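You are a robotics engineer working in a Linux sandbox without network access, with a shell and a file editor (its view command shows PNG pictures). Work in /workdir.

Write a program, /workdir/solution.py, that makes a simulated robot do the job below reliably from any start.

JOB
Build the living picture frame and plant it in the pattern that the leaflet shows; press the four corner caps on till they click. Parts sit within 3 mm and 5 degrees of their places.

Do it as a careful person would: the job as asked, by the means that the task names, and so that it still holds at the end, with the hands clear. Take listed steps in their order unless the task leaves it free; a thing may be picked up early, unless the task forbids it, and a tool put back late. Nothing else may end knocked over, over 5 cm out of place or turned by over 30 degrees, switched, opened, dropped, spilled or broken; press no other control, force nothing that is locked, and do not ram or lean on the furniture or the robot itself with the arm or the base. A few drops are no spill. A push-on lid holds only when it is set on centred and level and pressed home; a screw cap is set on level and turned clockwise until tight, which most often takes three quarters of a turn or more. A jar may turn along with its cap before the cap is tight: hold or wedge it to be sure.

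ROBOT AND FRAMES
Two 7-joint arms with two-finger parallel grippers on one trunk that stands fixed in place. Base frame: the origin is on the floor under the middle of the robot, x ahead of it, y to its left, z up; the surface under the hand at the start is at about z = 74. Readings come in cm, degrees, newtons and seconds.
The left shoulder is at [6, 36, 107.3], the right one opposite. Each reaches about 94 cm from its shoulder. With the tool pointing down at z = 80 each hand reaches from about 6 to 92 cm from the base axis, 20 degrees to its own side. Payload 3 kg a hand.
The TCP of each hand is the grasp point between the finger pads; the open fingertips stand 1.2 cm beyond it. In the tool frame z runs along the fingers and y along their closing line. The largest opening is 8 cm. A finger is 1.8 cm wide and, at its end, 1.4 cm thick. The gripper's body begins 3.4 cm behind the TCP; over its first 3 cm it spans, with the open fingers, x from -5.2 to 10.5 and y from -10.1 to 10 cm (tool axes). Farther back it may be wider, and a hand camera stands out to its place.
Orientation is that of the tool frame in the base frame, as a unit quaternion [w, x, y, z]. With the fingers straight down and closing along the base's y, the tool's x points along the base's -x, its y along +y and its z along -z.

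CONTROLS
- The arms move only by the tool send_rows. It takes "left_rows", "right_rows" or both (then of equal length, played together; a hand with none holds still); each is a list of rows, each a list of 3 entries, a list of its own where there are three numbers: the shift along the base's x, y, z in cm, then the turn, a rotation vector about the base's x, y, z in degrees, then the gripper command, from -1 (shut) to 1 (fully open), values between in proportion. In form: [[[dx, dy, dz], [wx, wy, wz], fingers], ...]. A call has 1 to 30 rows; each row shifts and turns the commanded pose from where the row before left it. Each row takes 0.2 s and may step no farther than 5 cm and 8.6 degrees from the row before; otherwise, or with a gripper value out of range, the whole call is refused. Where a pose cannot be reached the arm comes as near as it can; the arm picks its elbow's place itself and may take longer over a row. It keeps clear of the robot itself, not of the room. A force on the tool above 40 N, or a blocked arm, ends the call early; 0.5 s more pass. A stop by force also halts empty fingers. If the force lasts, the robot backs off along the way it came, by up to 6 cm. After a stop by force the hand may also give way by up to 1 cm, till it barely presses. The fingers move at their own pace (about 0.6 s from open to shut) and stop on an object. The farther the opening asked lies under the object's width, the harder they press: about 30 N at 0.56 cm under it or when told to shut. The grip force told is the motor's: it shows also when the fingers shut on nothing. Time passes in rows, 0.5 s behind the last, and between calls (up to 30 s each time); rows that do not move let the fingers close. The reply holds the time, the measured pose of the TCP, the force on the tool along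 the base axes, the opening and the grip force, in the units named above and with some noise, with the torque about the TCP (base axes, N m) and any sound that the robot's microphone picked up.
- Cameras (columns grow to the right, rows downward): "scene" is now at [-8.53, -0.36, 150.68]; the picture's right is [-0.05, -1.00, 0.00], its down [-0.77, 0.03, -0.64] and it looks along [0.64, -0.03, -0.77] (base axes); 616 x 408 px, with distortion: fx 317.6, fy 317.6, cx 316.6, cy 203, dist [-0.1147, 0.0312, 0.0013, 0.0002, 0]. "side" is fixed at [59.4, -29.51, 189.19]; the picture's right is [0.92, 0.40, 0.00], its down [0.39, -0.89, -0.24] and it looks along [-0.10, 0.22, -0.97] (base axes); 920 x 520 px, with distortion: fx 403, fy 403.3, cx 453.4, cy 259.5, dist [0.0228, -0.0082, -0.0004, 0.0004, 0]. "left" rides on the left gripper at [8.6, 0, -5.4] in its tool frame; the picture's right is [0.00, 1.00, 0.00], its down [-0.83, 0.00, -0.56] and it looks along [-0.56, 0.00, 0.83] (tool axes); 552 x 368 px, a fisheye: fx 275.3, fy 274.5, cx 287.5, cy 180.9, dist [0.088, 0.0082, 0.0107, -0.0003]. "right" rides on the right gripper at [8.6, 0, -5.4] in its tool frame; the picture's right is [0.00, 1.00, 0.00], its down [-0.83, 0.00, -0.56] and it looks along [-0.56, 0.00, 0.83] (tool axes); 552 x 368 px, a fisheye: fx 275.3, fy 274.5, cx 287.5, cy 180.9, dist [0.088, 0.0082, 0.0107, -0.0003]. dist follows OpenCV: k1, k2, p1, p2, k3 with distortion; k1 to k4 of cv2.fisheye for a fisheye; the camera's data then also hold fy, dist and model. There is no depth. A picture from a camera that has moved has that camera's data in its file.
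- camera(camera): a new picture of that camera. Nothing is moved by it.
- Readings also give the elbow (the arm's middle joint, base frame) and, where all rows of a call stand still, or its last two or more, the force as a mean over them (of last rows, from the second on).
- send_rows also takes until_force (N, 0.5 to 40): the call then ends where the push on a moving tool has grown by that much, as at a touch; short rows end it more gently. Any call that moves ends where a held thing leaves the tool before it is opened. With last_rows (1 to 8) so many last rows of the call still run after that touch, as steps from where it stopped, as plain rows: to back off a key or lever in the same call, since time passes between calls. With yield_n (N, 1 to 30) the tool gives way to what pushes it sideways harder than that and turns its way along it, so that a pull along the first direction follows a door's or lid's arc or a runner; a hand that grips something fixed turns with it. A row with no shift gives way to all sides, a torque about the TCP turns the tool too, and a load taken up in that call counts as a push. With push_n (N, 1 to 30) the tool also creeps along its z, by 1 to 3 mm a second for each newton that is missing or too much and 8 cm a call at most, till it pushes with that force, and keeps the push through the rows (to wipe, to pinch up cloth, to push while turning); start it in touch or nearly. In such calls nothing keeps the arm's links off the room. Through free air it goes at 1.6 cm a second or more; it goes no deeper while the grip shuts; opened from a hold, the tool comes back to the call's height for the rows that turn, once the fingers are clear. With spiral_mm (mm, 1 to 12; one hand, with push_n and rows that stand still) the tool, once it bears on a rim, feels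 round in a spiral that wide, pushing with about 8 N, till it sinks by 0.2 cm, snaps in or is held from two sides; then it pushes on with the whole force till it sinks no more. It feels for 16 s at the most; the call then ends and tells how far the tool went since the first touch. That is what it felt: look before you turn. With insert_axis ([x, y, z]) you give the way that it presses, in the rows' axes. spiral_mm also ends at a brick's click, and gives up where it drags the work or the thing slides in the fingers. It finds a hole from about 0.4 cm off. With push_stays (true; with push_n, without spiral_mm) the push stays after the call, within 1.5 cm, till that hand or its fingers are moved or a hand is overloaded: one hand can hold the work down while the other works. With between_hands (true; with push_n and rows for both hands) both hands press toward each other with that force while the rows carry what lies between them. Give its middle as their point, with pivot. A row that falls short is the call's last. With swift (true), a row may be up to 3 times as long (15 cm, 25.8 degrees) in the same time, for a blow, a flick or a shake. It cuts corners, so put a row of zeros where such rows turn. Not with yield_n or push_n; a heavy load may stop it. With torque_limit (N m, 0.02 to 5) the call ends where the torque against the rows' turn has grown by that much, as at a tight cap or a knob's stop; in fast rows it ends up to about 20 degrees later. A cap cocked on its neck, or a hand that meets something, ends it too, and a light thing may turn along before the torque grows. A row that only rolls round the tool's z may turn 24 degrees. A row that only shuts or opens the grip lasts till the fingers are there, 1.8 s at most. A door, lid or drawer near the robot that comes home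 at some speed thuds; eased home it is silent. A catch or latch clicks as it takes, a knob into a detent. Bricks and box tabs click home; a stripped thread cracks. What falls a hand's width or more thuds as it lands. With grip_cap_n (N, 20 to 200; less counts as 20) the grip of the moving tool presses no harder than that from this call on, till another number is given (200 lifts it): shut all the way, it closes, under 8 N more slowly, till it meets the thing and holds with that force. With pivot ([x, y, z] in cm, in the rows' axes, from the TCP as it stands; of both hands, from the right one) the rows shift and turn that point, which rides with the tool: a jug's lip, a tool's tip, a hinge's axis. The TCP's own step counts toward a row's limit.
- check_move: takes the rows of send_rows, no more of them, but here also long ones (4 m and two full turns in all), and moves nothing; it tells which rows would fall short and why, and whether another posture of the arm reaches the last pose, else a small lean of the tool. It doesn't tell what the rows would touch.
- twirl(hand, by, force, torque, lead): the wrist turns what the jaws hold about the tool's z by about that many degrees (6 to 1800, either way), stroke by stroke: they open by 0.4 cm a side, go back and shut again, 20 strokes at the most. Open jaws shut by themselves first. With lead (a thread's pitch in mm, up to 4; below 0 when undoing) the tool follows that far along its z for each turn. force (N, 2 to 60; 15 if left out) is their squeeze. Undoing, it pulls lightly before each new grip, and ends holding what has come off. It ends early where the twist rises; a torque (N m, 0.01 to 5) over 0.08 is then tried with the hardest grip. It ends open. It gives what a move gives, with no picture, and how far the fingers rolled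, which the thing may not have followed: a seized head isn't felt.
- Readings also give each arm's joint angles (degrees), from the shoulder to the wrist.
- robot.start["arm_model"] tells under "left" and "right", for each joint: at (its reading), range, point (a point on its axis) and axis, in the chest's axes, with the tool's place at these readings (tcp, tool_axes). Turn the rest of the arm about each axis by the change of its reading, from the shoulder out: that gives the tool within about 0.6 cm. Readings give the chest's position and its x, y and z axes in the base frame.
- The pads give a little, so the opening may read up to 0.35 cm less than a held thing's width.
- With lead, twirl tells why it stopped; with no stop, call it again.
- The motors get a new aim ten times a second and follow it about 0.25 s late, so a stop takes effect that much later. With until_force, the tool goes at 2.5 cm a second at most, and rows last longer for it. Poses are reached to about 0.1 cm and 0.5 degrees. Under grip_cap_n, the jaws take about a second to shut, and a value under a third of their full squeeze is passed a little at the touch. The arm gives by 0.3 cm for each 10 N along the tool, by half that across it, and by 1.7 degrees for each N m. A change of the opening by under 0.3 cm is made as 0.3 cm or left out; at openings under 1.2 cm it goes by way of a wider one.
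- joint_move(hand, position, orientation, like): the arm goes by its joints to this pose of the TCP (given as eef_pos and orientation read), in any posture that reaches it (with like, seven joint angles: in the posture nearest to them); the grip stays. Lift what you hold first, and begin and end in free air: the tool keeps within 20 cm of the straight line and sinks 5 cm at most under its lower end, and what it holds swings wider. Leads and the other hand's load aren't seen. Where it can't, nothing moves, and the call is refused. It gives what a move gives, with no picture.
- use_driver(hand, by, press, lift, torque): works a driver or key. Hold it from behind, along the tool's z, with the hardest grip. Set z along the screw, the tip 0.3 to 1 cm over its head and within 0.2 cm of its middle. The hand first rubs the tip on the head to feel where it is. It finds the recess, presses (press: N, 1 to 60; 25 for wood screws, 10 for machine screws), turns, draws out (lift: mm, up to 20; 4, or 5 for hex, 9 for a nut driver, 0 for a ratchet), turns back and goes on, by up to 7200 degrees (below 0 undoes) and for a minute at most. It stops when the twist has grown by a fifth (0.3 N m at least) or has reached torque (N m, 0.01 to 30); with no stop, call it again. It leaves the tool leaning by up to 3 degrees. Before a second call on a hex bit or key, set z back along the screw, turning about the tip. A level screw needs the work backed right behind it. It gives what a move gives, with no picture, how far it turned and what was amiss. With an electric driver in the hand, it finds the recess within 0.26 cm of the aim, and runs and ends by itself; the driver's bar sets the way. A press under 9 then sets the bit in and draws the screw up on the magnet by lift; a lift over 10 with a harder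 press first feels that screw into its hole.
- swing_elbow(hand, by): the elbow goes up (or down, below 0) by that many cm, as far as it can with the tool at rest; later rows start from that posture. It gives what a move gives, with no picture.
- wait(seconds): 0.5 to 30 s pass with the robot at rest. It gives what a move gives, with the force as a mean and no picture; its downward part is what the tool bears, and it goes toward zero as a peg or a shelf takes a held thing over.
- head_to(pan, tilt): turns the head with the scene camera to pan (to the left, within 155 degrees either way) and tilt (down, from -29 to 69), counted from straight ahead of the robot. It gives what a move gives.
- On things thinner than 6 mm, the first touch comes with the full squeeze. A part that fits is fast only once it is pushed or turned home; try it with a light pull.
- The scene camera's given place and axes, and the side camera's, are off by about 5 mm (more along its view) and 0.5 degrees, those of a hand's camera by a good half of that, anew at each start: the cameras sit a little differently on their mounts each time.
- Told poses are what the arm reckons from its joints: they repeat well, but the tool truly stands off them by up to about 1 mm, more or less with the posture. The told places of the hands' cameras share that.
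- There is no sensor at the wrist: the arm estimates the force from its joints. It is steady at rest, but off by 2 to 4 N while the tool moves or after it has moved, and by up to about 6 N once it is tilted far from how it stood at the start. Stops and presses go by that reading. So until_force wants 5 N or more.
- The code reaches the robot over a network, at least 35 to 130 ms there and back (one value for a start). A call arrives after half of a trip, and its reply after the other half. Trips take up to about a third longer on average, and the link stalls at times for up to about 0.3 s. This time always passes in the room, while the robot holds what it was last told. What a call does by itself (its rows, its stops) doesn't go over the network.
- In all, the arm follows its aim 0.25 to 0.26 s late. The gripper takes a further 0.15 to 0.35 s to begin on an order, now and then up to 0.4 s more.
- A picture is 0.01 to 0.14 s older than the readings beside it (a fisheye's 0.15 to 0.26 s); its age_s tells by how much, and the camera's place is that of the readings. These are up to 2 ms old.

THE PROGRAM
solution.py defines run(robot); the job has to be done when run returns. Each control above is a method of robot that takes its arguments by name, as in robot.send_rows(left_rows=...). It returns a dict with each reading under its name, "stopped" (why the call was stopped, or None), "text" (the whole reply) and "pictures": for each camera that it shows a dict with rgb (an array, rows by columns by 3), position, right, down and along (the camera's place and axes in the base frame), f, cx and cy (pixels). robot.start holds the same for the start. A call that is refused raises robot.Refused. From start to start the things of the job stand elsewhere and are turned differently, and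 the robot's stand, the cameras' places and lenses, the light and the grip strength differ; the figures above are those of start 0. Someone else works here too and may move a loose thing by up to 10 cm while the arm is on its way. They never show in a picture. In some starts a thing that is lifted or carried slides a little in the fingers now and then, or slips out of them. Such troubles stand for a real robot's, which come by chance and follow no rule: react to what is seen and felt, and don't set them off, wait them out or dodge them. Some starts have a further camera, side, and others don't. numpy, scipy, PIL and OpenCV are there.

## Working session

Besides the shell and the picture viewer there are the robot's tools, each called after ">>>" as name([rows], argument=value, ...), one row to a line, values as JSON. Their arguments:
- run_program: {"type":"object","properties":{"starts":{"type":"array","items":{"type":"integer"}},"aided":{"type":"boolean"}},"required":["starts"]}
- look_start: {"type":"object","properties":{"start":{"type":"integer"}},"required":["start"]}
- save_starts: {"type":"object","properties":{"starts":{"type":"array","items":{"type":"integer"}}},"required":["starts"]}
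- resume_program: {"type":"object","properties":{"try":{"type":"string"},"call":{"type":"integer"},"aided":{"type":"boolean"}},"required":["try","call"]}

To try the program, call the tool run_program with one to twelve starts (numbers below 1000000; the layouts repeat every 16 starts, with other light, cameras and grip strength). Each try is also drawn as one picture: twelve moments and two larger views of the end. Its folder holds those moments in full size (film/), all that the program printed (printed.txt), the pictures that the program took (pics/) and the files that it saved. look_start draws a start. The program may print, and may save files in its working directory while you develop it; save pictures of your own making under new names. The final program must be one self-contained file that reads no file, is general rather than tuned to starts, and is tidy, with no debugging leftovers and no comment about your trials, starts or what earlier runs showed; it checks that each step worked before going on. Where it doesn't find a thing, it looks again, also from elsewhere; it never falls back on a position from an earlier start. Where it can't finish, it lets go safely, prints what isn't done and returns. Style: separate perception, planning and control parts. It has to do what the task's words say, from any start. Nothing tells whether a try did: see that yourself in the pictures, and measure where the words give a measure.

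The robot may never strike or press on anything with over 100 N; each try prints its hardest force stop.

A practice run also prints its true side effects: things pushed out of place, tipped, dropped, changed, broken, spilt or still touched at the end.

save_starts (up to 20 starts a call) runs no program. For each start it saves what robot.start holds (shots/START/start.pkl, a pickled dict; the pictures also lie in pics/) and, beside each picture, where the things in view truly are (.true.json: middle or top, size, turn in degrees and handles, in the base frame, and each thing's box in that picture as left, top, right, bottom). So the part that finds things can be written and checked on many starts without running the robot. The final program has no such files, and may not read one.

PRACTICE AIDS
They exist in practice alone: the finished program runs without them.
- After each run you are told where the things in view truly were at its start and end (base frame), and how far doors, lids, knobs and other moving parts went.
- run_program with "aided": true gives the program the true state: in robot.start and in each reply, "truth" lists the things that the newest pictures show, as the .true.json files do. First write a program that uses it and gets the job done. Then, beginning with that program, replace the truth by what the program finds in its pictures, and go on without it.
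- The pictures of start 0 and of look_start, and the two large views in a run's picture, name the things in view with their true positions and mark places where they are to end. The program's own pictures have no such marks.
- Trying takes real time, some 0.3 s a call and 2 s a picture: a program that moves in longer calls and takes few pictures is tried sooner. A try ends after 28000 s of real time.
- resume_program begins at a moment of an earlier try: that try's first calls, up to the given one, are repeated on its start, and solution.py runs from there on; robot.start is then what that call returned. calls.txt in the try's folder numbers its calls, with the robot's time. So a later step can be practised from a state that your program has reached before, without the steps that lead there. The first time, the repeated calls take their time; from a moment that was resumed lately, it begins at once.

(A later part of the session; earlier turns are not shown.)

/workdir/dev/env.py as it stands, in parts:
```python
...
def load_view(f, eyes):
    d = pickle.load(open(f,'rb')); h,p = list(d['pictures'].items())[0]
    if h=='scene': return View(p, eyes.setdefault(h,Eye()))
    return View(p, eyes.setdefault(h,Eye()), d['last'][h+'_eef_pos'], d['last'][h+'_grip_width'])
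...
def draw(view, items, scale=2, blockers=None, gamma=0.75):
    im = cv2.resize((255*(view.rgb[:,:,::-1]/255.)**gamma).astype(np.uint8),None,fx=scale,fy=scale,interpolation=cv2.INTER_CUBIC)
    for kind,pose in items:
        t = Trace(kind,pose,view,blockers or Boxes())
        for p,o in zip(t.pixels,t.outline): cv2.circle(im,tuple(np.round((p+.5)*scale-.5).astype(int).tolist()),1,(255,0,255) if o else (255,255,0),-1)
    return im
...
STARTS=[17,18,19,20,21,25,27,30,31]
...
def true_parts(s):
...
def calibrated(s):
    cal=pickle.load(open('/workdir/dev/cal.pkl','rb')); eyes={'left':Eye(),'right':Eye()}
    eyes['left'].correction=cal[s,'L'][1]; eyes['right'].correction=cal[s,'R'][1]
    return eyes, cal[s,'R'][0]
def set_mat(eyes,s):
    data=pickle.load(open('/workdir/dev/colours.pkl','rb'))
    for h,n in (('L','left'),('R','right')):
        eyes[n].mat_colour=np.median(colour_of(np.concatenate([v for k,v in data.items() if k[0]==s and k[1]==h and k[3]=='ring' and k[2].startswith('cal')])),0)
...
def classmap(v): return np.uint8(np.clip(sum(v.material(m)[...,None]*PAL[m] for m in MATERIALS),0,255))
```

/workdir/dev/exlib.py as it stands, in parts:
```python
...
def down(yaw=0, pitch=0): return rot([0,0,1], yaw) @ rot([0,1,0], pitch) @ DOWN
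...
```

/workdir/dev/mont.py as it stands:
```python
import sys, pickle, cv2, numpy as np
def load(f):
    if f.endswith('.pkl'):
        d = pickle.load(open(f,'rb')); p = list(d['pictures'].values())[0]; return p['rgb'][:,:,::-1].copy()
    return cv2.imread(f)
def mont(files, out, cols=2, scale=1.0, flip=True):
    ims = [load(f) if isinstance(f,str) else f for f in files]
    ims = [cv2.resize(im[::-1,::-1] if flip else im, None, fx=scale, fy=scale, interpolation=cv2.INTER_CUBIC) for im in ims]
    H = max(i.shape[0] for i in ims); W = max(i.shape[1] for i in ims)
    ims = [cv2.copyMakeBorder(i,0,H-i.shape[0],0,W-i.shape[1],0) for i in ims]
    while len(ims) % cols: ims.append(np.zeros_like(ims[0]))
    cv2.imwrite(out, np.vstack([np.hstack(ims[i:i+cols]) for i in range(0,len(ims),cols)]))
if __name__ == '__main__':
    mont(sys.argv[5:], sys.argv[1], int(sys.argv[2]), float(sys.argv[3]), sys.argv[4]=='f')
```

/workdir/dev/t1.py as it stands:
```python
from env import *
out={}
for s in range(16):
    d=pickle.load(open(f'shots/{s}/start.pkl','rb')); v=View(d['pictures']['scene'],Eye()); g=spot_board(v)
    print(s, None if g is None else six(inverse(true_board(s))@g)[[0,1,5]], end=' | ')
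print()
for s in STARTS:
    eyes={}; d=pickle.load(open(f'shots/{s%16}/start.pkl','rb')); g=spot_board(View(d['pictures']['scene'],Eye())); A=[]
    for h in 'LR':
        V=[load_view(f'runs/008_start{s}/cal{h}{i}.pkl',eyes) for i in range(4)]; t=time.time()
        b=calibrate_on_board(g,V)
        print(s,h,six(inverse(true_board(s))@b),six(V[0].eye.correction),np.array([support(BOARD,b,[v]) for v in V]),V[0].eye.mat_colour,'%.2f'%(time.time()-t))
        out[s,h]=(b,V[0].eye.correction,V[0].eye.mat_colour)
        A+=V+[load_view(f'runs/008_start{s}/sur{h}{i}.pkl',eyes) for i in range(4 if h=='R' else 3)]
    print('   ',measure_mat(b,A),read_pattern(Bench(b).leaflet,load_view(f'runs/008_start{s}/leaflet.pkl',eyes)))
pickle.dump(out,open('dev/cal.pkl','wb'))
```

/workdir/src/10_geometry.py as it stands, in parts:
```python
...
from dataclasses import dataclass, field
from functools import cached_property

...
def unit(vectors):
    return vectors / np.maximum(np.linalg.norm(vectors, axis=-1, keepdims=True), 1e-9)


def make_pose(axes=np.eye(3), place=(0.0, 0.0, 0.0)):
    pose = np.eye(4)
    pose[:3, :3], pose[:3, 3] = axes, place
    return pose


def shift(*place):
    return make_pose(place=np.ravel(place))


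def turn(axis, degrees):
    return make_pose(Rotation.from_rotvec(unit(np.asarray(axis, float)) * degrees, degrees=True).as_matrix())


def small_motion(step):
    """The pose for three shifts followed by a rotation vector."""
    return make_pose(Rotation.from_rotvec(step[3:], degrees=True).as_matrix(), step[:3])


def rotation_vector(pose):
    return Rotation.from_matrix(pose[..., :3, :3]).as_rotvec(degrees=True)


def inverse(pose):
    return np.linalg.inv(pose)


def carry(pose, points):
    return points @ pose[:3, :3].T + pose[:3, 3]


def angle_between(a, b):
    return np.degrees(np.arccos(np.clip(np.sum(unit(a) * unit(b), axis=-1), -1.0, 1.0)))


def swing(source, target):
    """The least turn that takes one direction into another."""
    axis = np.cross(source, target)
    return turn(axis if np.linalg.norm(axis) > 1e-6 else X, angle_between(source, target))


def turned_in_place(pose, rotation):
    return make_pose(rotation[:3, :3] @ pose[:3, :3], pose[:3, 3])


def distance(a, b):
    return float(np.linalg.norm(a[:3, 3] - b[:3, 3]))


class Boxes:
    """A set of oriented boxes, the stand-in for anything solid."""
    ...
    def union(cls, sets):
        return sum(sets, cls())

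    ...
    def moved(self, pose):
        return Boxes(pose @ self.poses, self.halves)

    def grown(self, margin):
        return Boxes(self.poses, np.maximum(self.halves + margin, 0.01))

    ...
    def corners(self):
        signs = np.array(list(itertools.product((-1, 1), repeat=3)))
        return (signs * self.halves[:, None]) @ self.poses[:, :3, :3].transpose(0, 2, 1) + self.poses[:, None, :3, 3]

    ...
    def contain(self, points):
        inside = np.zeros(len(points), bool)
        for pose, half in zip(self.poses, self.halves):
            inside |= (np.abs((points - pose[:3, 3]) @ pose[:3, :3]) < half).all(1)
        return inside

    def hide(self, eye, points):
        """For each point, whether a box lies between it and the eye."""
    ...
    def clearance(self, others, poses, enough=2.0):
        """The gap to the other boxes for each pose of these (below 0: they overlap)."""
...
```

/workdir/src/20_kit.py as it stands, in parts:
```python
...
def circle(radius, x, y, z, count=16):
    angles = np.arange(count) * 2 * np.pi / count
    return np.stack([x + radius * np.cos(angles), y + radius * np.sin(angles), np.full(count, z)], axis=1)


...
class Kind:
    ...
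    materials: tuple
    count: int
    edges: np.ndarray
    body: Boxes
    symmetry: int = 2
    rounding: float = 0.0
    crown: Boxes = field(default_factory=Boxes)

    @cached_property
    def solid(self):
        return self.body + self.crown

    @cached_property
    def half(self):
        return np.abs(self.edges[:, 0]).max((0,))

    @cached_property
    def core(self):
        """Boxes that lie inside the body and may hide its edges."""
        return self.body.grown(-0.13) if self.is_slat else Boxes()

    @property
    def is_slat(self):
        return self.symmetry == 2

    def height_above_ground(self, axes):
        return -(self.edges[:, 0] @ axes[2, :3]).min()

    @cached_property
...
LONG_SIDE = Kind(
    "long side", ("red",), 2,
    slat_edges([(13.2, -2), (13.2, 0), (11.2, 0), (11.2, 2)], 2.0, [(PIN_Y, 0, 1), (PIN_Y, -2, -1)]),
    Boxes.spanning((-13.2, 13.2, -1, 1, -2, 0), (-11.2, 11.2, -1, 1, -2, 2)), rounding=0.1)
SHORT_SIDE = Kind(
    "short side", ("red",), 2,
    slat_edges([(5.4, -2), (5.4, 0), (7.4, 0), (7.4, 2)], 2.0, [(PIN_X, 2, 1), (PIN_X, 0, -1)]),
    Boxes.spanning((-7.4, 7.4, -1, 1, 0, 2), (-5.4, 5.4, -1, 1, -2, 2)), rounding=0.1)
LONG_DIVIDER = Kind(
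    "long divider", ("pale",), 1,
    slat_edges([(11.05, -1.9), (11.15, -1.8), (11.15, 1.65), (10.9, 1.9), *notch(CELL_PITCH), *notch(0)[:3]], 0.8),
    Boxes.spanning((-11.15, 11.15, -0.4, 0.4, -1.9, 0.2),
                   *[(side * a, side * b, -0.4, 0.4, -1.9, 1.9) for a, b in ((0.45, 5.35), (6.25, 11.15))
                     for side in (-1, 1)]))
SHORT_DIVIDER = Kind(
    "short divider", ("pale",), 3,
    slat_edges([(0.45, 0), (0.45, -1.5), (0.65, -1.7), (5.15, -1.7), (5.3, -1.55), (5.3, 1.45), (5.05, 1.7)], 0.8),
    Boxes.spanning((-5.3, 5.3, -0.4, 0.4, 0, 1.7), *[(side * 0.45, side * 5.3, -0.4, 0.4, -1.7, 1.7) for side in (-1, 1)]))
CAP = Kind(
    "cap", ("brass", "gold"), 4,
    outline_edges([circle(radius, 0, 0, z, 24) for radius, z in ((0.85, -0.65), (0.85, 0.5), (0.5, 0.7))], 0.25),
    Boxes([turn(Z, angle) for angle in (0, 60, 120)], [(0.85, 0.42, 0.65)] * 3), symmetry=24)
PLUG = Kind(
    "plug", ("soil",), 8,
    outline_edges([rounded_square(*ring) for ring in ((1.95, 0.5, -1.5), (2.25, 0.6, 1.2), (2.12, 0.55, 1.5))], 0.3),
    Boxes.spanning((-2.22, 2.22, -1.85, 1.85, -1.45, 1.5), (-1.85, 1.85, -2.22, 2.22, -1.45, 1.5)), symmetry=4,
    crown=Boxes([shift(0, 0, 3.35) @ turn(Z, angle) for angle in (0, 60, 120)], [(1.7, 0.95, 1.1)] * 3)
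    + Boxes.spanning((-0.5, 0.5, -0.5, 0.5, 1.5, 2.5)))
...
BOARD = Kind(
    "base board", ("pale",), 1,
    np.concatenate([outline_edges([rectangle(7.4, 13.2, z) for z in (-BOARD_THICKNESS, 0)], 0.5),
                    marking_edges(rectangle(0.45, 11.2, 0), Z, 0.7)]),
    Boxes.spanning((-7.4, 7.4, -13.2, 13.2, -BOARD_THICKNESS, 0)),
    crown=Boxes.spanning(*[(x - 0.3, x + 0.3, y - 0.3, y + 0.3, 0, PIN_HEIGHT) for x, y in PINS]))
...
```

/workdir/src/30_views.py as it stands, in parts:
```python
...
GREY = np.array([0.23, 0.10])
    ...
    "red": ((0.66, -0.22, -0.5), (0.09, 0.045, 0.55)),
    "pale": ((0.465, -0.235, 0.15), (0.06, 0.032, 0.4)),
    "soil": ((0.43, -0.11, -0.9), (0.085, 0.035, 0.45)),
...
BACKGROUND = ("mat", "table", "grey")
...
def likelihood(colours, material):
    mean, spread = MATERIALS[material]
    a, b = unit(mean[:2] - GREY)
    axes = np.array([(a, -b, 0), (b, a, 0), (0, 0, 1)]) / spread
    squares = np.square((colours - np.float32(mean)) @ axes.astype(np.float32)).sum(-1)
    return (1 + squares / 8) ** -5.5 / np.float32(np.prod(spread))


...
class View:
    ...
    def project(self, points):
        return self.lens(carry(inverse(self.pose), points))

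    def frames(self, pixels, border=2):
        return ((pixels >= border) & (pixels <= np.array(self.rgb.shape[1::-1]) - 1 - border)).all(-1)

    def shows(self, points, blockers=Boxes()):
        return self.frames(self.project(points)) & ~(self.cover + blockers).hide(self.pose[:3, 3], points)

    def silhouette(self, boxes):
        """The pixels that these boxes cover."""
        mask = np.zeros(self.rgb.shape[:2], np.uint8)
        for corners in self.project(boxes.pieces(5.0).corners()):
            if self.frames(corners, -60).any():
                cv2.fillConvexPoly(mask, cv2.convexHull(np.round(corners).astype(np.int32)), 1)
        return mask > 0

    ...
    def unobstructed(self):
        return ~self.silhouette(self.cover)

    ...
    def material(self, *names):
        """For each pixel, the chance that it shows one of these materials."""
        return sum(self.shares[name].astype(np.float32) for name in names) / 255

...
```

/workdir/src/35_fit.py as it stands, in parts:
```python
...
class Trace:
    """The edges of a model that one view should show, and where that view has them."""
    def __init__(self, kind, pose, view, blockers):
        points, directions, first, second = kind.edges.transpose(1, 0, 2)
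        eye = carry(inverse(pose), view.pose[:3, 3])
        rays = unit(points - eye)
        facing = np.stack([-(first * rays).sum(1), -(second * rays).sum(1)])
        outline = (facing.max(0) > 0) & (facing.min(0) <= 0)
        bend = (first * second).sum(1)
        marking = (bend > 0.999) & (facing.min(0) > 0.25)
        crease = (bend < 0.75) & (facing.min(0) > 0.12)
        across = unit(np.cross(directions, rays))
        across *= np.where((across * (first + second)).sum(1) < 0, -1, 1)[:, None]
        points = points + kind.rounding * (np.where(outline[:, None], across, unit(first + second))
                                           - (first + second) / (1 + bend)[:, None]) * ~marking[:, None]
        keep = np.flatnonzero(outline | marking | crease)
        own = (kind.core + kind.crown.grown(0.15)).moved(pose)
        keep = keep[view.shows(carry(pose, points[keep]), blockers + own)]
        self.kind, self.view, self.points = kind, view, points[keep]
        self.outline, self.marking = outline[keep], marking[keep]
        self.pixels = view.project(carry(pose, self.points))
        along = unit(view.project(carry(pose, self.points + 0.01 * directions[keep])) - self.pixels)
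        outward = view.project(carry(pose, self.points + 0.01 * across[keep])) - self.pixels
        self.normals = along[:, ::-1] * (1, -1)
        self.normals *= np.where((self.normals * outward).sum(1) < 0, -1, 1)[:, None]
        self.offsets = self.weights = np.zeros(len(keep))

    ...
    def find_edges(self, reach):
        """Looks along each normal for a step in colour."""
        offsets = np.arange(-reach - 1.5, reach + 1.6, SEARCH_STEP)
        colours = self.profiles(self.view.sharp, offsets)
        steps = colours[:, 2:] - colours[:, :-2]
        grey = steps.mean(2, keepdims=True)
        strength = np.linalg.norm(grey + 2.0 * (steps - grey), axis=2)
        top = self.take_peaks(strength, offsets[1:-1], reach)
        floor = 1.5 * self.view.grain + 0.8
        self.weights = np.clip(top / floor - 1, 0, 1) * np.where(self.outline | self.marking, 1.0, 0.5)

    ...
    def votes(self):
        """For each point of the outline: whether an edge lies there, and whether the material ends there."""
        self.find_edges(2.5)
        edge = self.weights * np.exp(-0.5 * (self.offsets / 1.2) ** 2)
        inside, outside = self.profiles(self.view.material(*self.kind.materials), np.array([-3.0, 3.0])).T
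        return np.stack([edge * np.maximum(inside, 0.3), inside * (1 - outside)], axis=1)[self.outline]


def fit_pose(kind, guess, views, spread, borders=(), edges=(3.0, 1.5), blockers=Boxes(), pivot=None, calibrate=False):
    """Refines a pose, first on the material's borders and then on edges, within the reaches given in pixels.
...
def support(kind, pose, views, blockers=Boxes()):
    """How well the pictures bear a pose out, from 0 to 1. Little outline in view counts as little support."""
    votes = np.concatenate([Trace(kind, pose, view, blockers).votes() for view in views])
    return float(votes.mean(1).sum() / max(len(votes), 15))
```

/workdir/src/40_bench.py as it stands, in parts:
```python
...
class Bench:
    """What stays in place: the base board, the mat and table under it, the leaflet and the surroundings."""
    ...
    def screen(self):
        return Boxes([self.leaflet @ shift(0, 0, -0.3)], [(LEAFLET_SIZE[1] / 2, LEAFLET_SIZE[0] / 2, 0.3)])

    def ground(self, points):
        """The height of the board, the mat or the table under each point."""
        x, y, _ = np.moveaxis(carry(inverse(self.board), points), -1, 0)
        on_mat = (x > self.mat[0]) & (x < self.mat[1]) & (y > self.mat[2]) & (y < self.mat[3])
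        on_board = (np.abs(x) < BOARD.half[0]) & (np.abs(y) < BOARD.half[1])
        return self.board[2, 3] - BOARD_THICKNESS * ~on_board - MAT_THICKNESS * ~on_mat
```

```bash
cd /workdir && python3 - <<'E'
s=open('dev/env.py').read()
a=s.index('def set_mat'); b=s.index('PAL=')
s=s[:a]+s[b:]
s=s.replace("    return eyes, cal[s,'R'][0]","    eyes['left'].mat_colour=cal[s,'L'][2]; eyes['right'].mat_colour=cal[s,'R'][2]\n    return eyes, cal[s,'R'][0]")
open('dev/env.py','w').write(s)
E
cat > dev/t4.py <<'E'
from env import *
ims=[]
eyes,B=calibrated(27)
for n,(x0,y0) in [('calR2',(330,60)),('calR0',(330,80))]:
    v=load_view(f'runs/008_start27/{n}.pkl',eyes)
    ims+=[draw(v,[(BOARD,B)],5)[y0*5:(y0+130)*5,x0*5:(x0+150)*5], cv2.resize(classmap(v),None,fx=5,fy=5,interpolation=0)[y0*5:(y0+130)*5,x0*5:(x0+150)*5]]
mont(ims,'pics/a.png',2,1,True)
# residual by edge
res={}
for s in STARTS:
  eyes,_=calibrated(s); cal=pickle.load(open('dev/cal.pkl','rb'))
  for h in 'LR':
    for i in range(4):
        v=load_view(f'runs/008_start{s}/cal{h}{i}.pkl',eyes); t=Trace(BOARD,cal[s,h][0],v,Boxes()); t.find_edges(3)
        for p,o,w,ol in zip(t.points,t.offsets,t.weights,t.outline):
            key=(h,i,('x%+.2f'%p[0] if abs(abs(p[0])-7.4)<.01 or abs(abs(p[0])-.45)<.01 else 'y%+.1f'%p[1]),'z%.1f'%p[2])
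            if w>.3: res.setdefault(key,[]).append(o)
for h in 'R':
  for i in range(4): print(h,i,'; '.join(f'{k[2]}{k[3]} {np.median(v):+.2f}' for k,v in sorted(res.items()) if k[:2]==(h,i) and len(v)>30))
E
python3 dev/t4.py
```

```text
R 0 x+0.45z0.0 +0.11; x+7.40z0.0 -0.15; x-0.45z0.0 -0.45; x-7.40z-1.2 -0.96; x-7.40z0.0 +0.28; y+13.2z0.0 +0.01; y-13.2z0.0 +0.09
R 1 x+0.45z0.0 +0.36; x+7.40z0.0 -0.14; x-0.45z0.0 -0.29; x-7.40z0.0 +0.13; y+13.2z0.0 +0.01; y-13.2z0.0 +0.10
R 2 x+0.45z0.0 -0.15; x+7.40z0.0 -0.09; x-0.45z0.0 -0.39; x-7.40z-1.2 -0.35; x-7.40z0.0 +0.14; y+13.2z0.0 +0.13; y-13.2z0.0 -0.06
R 3 x+0.45z0.0 +0.49; x+7.40z0.0 -0.08; x-0.45z0.0 -0.19; x-7.40z0.0 +0.06; y+13.2z0.0 +0.10; y-13.2z0.0 +0.07
```

View /workdir/pics/a.png

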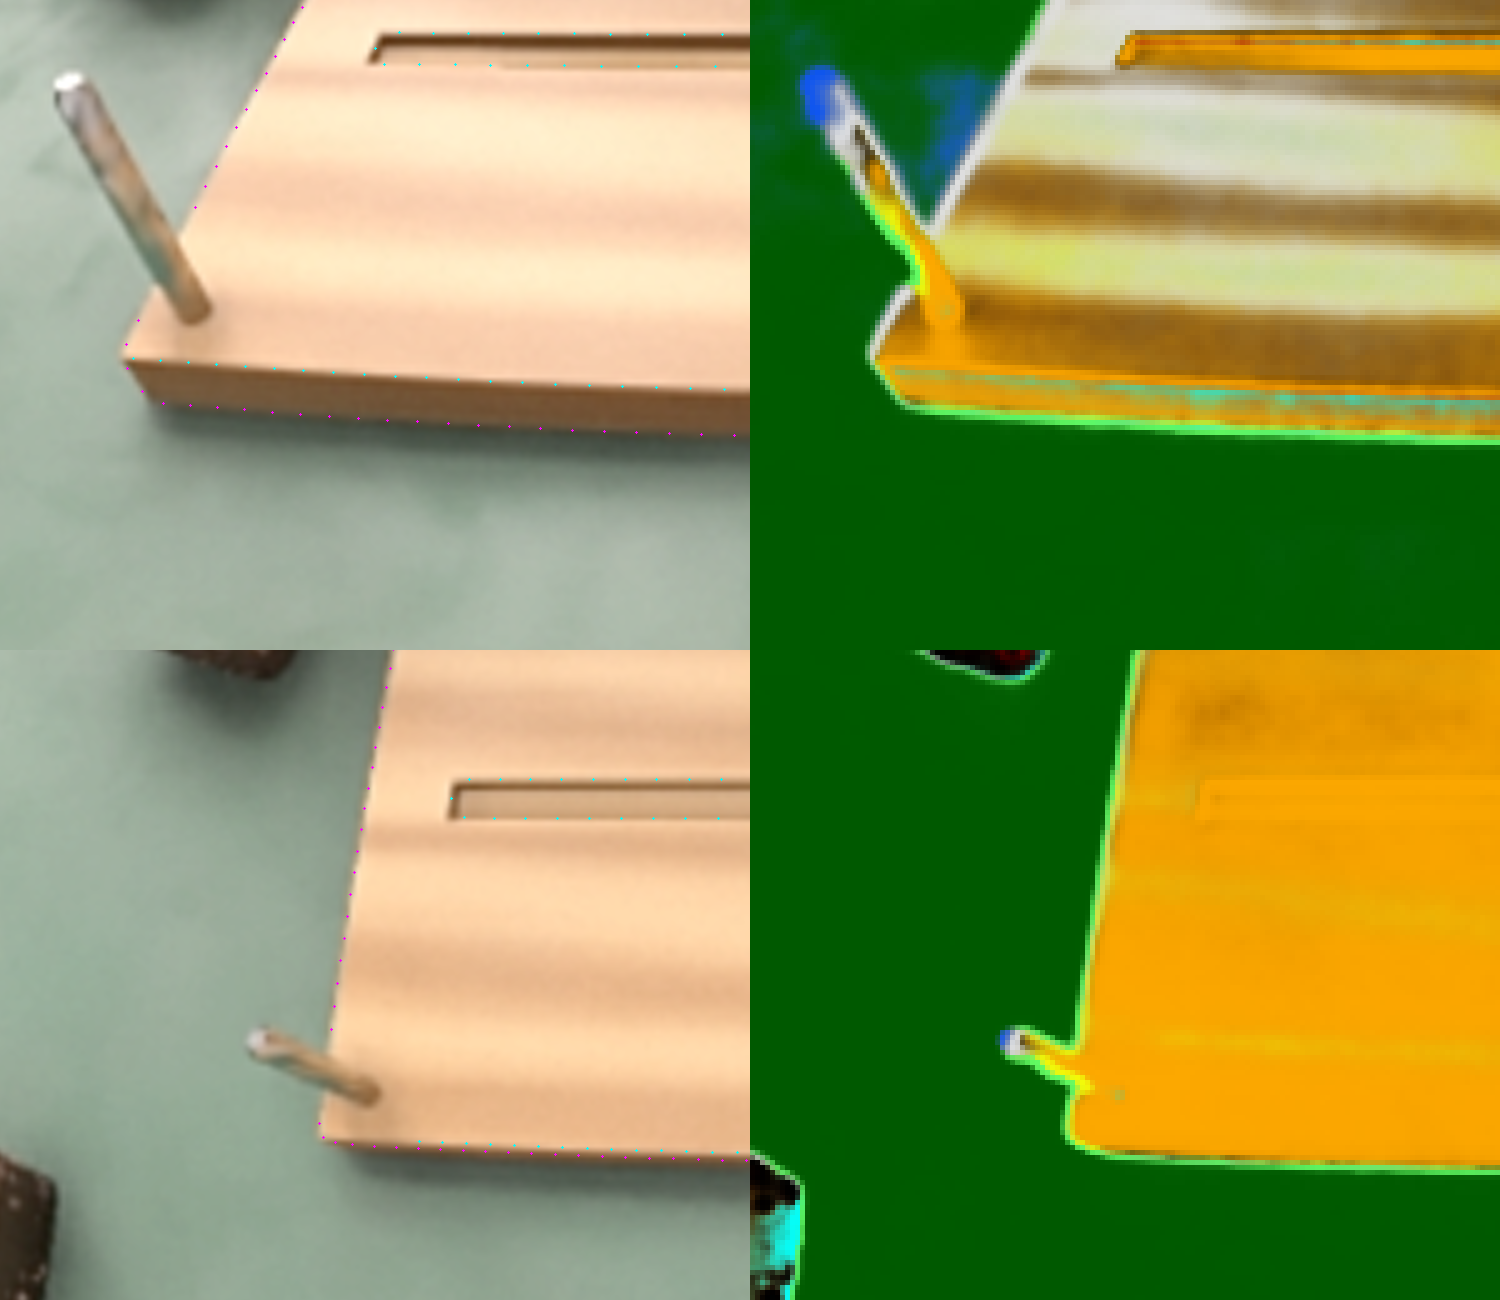

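```bash
cd /workdir && python3 - <<'E'
s=open('src/30_views.py').read()
s=s.replace('''    axes = np.array([(a, -b, 0), (b, a, 0), (0, 0, 1)]) / spread
''','''    sheen = 0.25 * np.linalg.norm(mean[:2] - GREY)  # the brighter a surface looks, the greyer
    axes = np.array([(a, -b, 0), (b, a, 0), (sheen, 0, 1)]) / spread
''')
s=s.replace('"pale": ((0.465, -0.235, 0.15), (0.06, 0.032, 0.4))','"pale": ((0.465, -0.235, 0.15), (0.06, 0.035, 0.45))')
open('src/30_views.py','w').write(s)
s=open('src/35_fit.py').read()
s=s.replace("crease = (bend < 0.75) & (facing.min(0) > 0.12)","crease = (bend < 0.75) & (facing.min(0) > 0.18)")
s=s.replace('''        self.outline, self.marking = outline[keep], marking[keep]
''','''        self.outline = outline[keep]
        grazing = (bend < 0.5) & (facing.max(0) < 0.18)
        self.trust = np.select([outline & grazing, crease], [0.25, 0.5], 1.0)[keep]
''')
s=s.replace("np.where(self.outline | self.marking, 1.0, 0.5)","self.trust")
s=s.replace("edge = self.weights * np.exp","edge = self.weights / self.trust * np.exp")
open('src/35_fit.py','w').write(s)
s=open('src/20_kit.py').read()
s=s.replace('''    def height_above_ground(self, axes):
        return -(self.edges[:, 0] @ axes[2, :3]).min()
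''','''    @cached_property
    def rests(self):
        """The ways in which the part may lie: upright, on its side and upside down."""
        return np.array([turn(X, angle) for angle in (0, 90, 180)])

    def depth(self, poses):
        """How far the part's lowest point lies under its middle."""
        return -(poses[..., 2, :3] @ self.edges[::2, 0].T).min(-1)
''')
open('src/20_kit.py','w').write(s)
s=open('src/10_geometry.py').read()
s=s.replace('''def small_motion(step):
    """The pose for three shifts followed by a rotation vector."""
    return make_pose(Rotation.from_rotvec(step[3:], degrees=True).as_matrix(), step[:3])
''','''def small_motion(steps):
    """The pose for three shifts followed by a rotation vector."""
    steps = np.asarray(steps, float)
    return make_pose(Rotation.from_rotvec(steps[..., 3:], degrees=True).as_matrix(), steps[..., :3])
''')
s=s.replace('''    pose = np.eye(4)
    pose[:3, :3], pose[:3, 3] = axes, place
    return pose
''','''    pose = np.zeros(np.shape(axes)[:-2] + (4, 4))
    pose[..., :3, :3], pose[..., :3, 3], pose[..., 3, 3] = axes, place, 1.0
    return pose
''')
s=s.replace('''    return make_pose(Rotation.from_rotvec(unit(np.asarray(axis, float)) * degrees, degrees=True).as_matrix())''',
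'''    vectors = unit(np.asarray(axis, float)) * np.asarray(degrees, float)[..., None]
    return make_pose(Rotation.from_rotvec(vectors, degrees=True).as_matrix())''')
s=s.replace('''    return points @ pose[:3, :3].T + pose[:3, 3]
''','''    """The points as the pose, or each of several poses, places them."""
    if pose.ndim == 2:
        return points @ pose[:3, :3].T + pose[:3, 3]
    return points @ pose[:, :3, :3].transpose(0, 2, 1) + pose[:, None, :3, 3]
''')
s=s.replace('''    return make_pose(rotation[:3, :3] @ pose[:3, :3], pose[:3, 3])''','''    return make_pose(rotation[..., :3, :3] @ pose[..., :3, :3], pose[..., :3, 3])''')
s=s.replace('''        return (signs * self.halves[:, None]) @ self.poses[:, :3, :3].transpose(0, 2, 1) + self.poses[:, None, :3, 3]''','''        return carry(self.poses, signs * self.halves[:, None])''')
open('src/10_geometry.py','w').write(s)
E
cat > src/45_find.py <<'E'
# ======================================================================
# Perception: finding the parts
# ======================================================================

VOXEL = 0.4
FOUND = 0.55                      # the least support for a part that is taken as found
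LOOSE = (1, 1, 1, 12, 12, 12)     # spreads of a part's pose: in any attitude,
RESTING = (1, 1, 0.05, 0.3, 0.3, 8)  # and flat on the ground


@dataclass(eq=False)
class Part:
    kind: Kind
    pose: np.ndarray
    plant: str = ""

    @property
    def boxes(self):
        return self.kind.solid.moved(self.pose)

    @property
    def place(self):
        return self.pose[:3, 3]

    @property
    def tilt(self):
        return angle_between(self.pose[:3, 2], Z)


def boxes_of(parts):
    return Boxes.union(part.boxes for part in parts)


def grounded(bench, kind, poses):
    poses = poses.copy()
    poses[..., 2, 3] = bench.ground(poses[..., :3, 3]) + kind.depth(poses)
    return poses


def levelled(bench, kind, pose):
    """The pose flat on the ground that this one is close to, or None."""
    axes = pose[:3, :3].T
    upward = min([*axes, *-axes] if kind is not CAP else [axes[2], -axes[2], unit(Z - axes[2] * axes[2, 2])],
                 key=lambda axis: -axis[2])
    flat = grounded(bench, kind, turned_in_place(pose, swing(upward, Z)))
    slack = 2.5 + 10 / kind.half[0] ** 2
    return flat if angle_between(upward, Z) < slack and distance(flat, pose) < 0.35 else None


class Hull:
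    """A block of space, carved by several views down to where parts may be."""

    def __init__(self, bench, views, low, high):
        self.bench, self.views, self.low = bench, views, np.r_[low, bench.board[2, 3] - 2.4]
        self.shape = np.ceil(np.r_[np.subtract(high, low), 10.5] / VOXEL).astype(int)
        self.points = (np.indices(self.shape).reshape(3, -1).T * VOXEL + self.low).astype(np.float32)
        self.above = self.points[:, 2] > bench.ground(self.points) - VOXEL / 2
        self.lookups, self.seen = [], np.zeros(len(self.points), np.float32)
        for view in views:
            pixels = view.project(self.points)
            framed = view.frames(pixels)
            lookup = np.where(framed, np.round(pixels) @ (1, view.rgb.shape[1]), 0).astype(np.int32)
            clear = framed & view.unobstructed.ravel()[lookup] & ~bench.screen.hide(view.pose[:3, 3], self.points)
            self.lookups.append(np.where(clear, lookup, -1))
            self.seen += clear

    def evidence(self, kind, known):
        """Near 1 where the views show this material unexplained, and below 0 where they see past."""
        alike = boxes_of(part for part in known if part.kind.materials == kind.materials)
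        if kind.materials == BOARD.materials:
            alike += BOARD.body.moved(self.bench.board) + self.bench.stands
        total = np.zeros(len(self.points), np.float32)
        for view, lookup in zip(self.views, self.lookups):
            vote = view.material(*kind.materials) * ~view.silhouette(alike.grown(0.1)) - 2 * view.material(*BACKGROUND)
            total += np.append(vote, 0).astype(np.float32)[lookup]
        return np.clip(total / np.maximum(self.seen, 2), -1, 1) * self.above

    def rate(self, evidence, kind, poses):
        """How well the evidence fills the part's body at each pose and ends round it."""
        points, weights = probes(kind)
        cells = np.clip(np.round((carry(poses, points) - self.low) / VOXEL).astype(int), 0, self.shape - 1)
        values = evidence.reshape(self.shape)[cells[..., 0], cells[..., 1], cells[..., 2]]
        return np.where(weights > 0, values, np.maximum(values, 0)) @ weights

    def propose(self, kind, known, random):
        """A few distinct poses that suit the evidence."""
        evidence = self.evidence(kind, known)
        seeds = np.flatnonzero(evidence > 0.3)
        seeds = seeds[~boxes_of(known).grown(0.3).contain(self.points[seeds])]
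        if not len(seeds):
            return []
        count, odds = int(1500 * kind.half[0]), evidence[seeds].astype(float) ** 3
        places = self.points[random.choice(seeds, count, p=odds / odds.sum())]
        rest = random.integers(len(kind.rests), size=count)
        poses = turned_in_place(make_pose(kind.rests[rest, :3, :3], places), turn(Z, random.uniform(0, 360, count)))
        poses[count // 5:] = grounded(self.bench, kind, poses[count // 5:])
        rating, proposals = self.rate(evidence, kind, poses), []
        for _ in range(12):
            best = rating.argmax()
            proposals.append(self.improve(evidence, kind, poses[best], random))
            near = np.linalg.norm(poses[:, :3, 3] - poses[best, :3, 3], axis=1) < 1.0 + 0.15 * kind.half[0]
            rating[near & (rest == rest[best])] = -np.inf
        proposals.sort(key=lambda entry: -entry[0])
        return [pose for value, pose in proposals[:6] if value > max(0.1, proposals[0][0] - 0.3)]

    def improve(self, evidence, kind, pose, random):
        reach = np.r_[0.3 + 0.06 * kind.half[0], 0.35, 0.35, 4, 20 / (2 + kind.half[0]), 40 / (2 + kind.half[0])]
        for scale in np.geomspace(1.3, 0.3, 8):
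            steps = random.normal(size=(80, 6)) * reach * scale * (random.random((80, 6)) < 0.6)
            steps[0] = 0
            trials = pose @ small_motion(steps)
            rating = self.rate(evidence, kind, trials)
            pose = trials[rating.argmax()]
        return rating.max(), pose


@cache
def probes(kind):
    """Points in and just round a part's body, weighted for and against."""
    points = np.random.default_rng(0).uniform(-1, 1, (4000, 3)) * (kind.half + 1.0)
    count = int(30 + 5 * kind.half[0])
    inside = points[kind.body.grown(-0.15).contain(points)][:count]
    around = points[kind.body.grown(1.0).contain(points) & ~kind.solid.grown(0.35).contain(points)][:count]
    return np.r_[inside, around], np.r_[np.full(len(inside), 1 / len(inside)), np.full(len(around), -0.7 / len(around))]


def best_views(kind, pose, views, blockers):
    """The views that show most of a part, and largest."""
    points = carry(pose, kind.edges[::5, 0])
    merit = np.array([view.shows(points, blockers).mean() / distance(view.pose, pose) for view in views])
    return [views[index] for index in np.argsort(-merit)[:5] if merit[index] > 0.25 * merit.max()]


def refine(bench, kind, guess, views, blockers):
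    """The support and the pose of a part near the guess; flat on the ground where the pictures allow that."""
    pose = fit_pose(kind, guess, views, LOOSE, (7, 5, 4), (3, 2), blockers)
    score, flat = support(kind, pose, views, blockers), levelled(bench, kind, pose)
    if flat is not None:
        flat = fit_pose(kind, flat, views, RESTING, (), (3, 2, 1.5), blockers)
        flat_score = support(kind, flat, views, blockers)
        if flat_score > score - 0.04:
            return flat_score + 0.04, flat
    return score, pose


def look_alikes(bench, kind, pose):
    """Other attitudes at the same place, which a fit cannot reach by small steps."""
    lift = shift(0, 0, (pose - grounded(bench, kind, pose))[2, 3]) if kind.is_slat else np.eye(4)
    if kind.is_slat:
        turns = [pose @ turn(X, angle) for angle in (90, 180, 270)]
    else:
        upright = make_pose(place=pose[:3, 3])
        turns = [upright @ turn(Z, yaw) for yaw in range(0, 360 // kind.symmetry, 30)] + [pose @ turn(X, 180)]
    return [lift @ grounded(bench, kind, turned) for turned in turns]


def find_parts(bench, views, low, high, known):
    """The parts, beyond the known ones, that these views show between two corners of the table."""
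    hull, random, found = Hull(bench, views, low, high), np.random.default_rng(0), []
    for kind in (LONG_SIDE, SHORT_SIDE, LONG_DIVIDER, SHORT_DIVIDER, PLUG, CAP):
        while sum(part.kind is kind for part in known + found) < kind.count:
            others = boxes_of(known + found)
            proposals = hull.propose(kind, known + found, random)
            fits = []
            for guess in proposals:
                blockers = (others + bench.screen).near(guess[:3, 3], 25)
                if chosen := best_views(kind, guess, views, blockers):
                    fits.append((*refine(bench, kind, guess, chosen, blockers), chosen, blockers))
            fits = [fit for fit in fits if kind.body.clearance(others, fit[1][None])[0] > -0.4]
            if not fits:
                break
            score, pose, chosen, blockers = max(fits, key=lambda fit: fit[0])
            rivals = [refine(bench, kind, guess, chosen, blockers) for guess in look_alikes(bench, kind, pose)]
            score, pose = max([(score, pose), *rivals], key=lambda fit: fit[0])
            DEBUG(kind, score, pose, fits, rivals)
            if score < FOUND:
                break
            found.append(Part(kind, pose))
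    return found
E
sed -i 's/from functools import cached_property/from functools import cache, cached_property/' src/10_geometry.py
cat >> dev/env.py <<'E'
def DEBUG(*a): pass
def perr(kind,a,b):
    d=inverse(a)@b; ang=min(np.linalg.norm(rotation_vector(d@t)) for t in kind.twins); return np.r_[b[:3,3]-a[:3,3],ang]
E
cat > dev/t6.py <<'E'
from env import *
def DBG(kind,score,pose,fits,rivals): log.append((kind,score,pose,np.array([f[0] for f in fits]),np.array([r[0] for r in rivals])))
import env; env.DEBUG=DBG
for s in [int(a) for a in sys.argv[1:]] or STARTS:
    eyes,B=calibrated(s); bench=Bench(B); bench.mat=(-21,34.5,-45,45); log=[]; known=[]; t=time.time(); ims=[]
    for h,lo,hi in (('R',(-24,-60),(35,12)),('L',(-24,8),(35,55))):
        V=[load_view(f'runs/008_start{s}/{n}{h}{i}.pkl',eyes) for n,c in (('cal',4),('sur',4 if h=='R' else 3)) for i in range(c)]
        known+=find_parts(bench,V,B[:2,3]+lo,B[:2,3]+hi,known)
        ims+=[draw(v,[(p.kind,p.pose) for p in known],1.5) for v in (V[4],V[-1])]
    print('start',s,'found',len(known),'%.1f s'%(time.time()-t)); T=true_parts(s)
    for kind,score,pose,f,r in log:
        c=[(distance(p,pose),p,tl) for k,p,_,tl in T if k is kind]
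        e=''
        if c: d,p,tl=min(c,key=lambda c:c[0]); e=perr(kind,p,pose)
        if kind is CAP or score<.75 or tl or abs(e[:3]).max()>.2 or e[3]>3:
            print('  ',kind.name,'%.2f'%score,pose[:3,3]-B[:3,3],'tilt %.0f'%angle_between(pose[:3,2],Z),e,tl if c else '',r)
    mont(ims,f'pics/f{s}.png',2,1,True)
E
python3 dev/t1.py | grep -c purple; python3 dev/t6.py 17 30
```

```text
9
start 17 found 20 13.1 s
   plug 0.37 [ 18.13 -12.15   0.24] tilt 6 [ 15.6  -30.55  -0.04  20.3 ] 0 [0.37 0.19 0.18 0.27]
   cap 0.97 [  7.5  -44.21  -0.56] tilt 0   [0.97 0.95]
   cap 0.99 [ 13.77 -23.63  -0.56] tilt 0   [0.99 0.96]
   cap 0.96 [ -4.64 -43.31  -0.55] tilt 0   [0.96 0.92]
   cap 0.83 [ 18.81 -14.73   4.24] tilt 18   [0.04 0.  ]
   plug 0.78 [-10.59  21.85   0.43] tilt 7 [-0.12 -0.05  0.09  7.51] 0 [0.76 0.78 0.74 0.53]
   plug 0.72 [-5.67 42.61  0.48] tilt 3 [-0.1  -0.09  0.19  2.85] 0 [0.71 0.68 0.72 0.68]
   plug 0.64 [-18.    40.16   0.3 ] tilt 0 [-0.03 -0.04  0.02  0.29] 0 [0.64 0.63 0.56 0.32]
start 30 found 20 14.3 s
   short side 0.94 [ -1.5  -48.39  -1.12] tilt 90 [ 0.11 -0.06  0.06 89.93] 90 [0.6  0.64 0.79]
   plug 0.71 [ 18.37 -14.6    0.3 ] tilt 0 [ 11.49 -33.47   0.08  29.01] 0 [0.71 0.35 0.44 0.26]
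   plug 0.48 [ 17.61 -10.96   1.37] tilt 93 [ 10.72 -29.83   1.15  98.42] 0 [0.36 0.15 0.2  0.48]
   cap 1.01 [ 16.86 -41.1   -0.55] tilt 0   [1.01 0.99]
   cap 1.02 [ 19.44 -35.89  -0.56] tilt 0   [1.02 0.99]
   cap 0.97 [-15.93 -46.08  -1.26] tilt 90   [0.96 0.96]
   cap 0.91 [ 11.18 -14.98  -0.54] tilt 0   [0.91 0.9 ]
   plug 0.89 [13.83 45.55  0.28] tilt 14 [-0.06 -0.43  0.25 14.48] 20 [0.47 0.89 0.85 0.64]
   plug 0.89 [-17.11  45.93   0.14] tilt 10 [ 0.   -0.44  0.21  9.92] 17 [0.73 0.83 0.89 0.62]
```

```bash
cd /workdir && cat > dev/t4.py <<'E'
from env import *
ims=[]
for s,names in ((17,['surL0','surL1','calL0']),(30,['surL0','surL1'])):
  eyes,B=calibrated(s)
  for n in names:
    v=load_view(f'runs/008_start{s}/{n}.pkl',eyes); c=0
    for k,p,_,t in sorted(true_parts(s),key=lambda t:distance(t[1],v.pose)):
        if k is PLUG and not t and v.frames(v.project(p[:3,3]),40) and c<4:
            x,y=v.project(p[:3,3]).astype(int); c+=1
            im=draw(v,[],5,gamma=.6); tr=Trace(k,p,v,Boxes())
            for q,o in zip(tr.pixels,tr.outline): cv2.circle(im,tuple(np.round((q+.5)*5-.5).astype(int).tolist()),2,(255,0,255) if o else (255,255,0),-1)
            ims.append(im[(y-38)*5:(y+38)*5,(x-38)*5:(x+38)*5])
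mont(ims[:16],'pics/a.png',4,1,True)
E
python3 dev/t4.py
```

```text
(no output)
```

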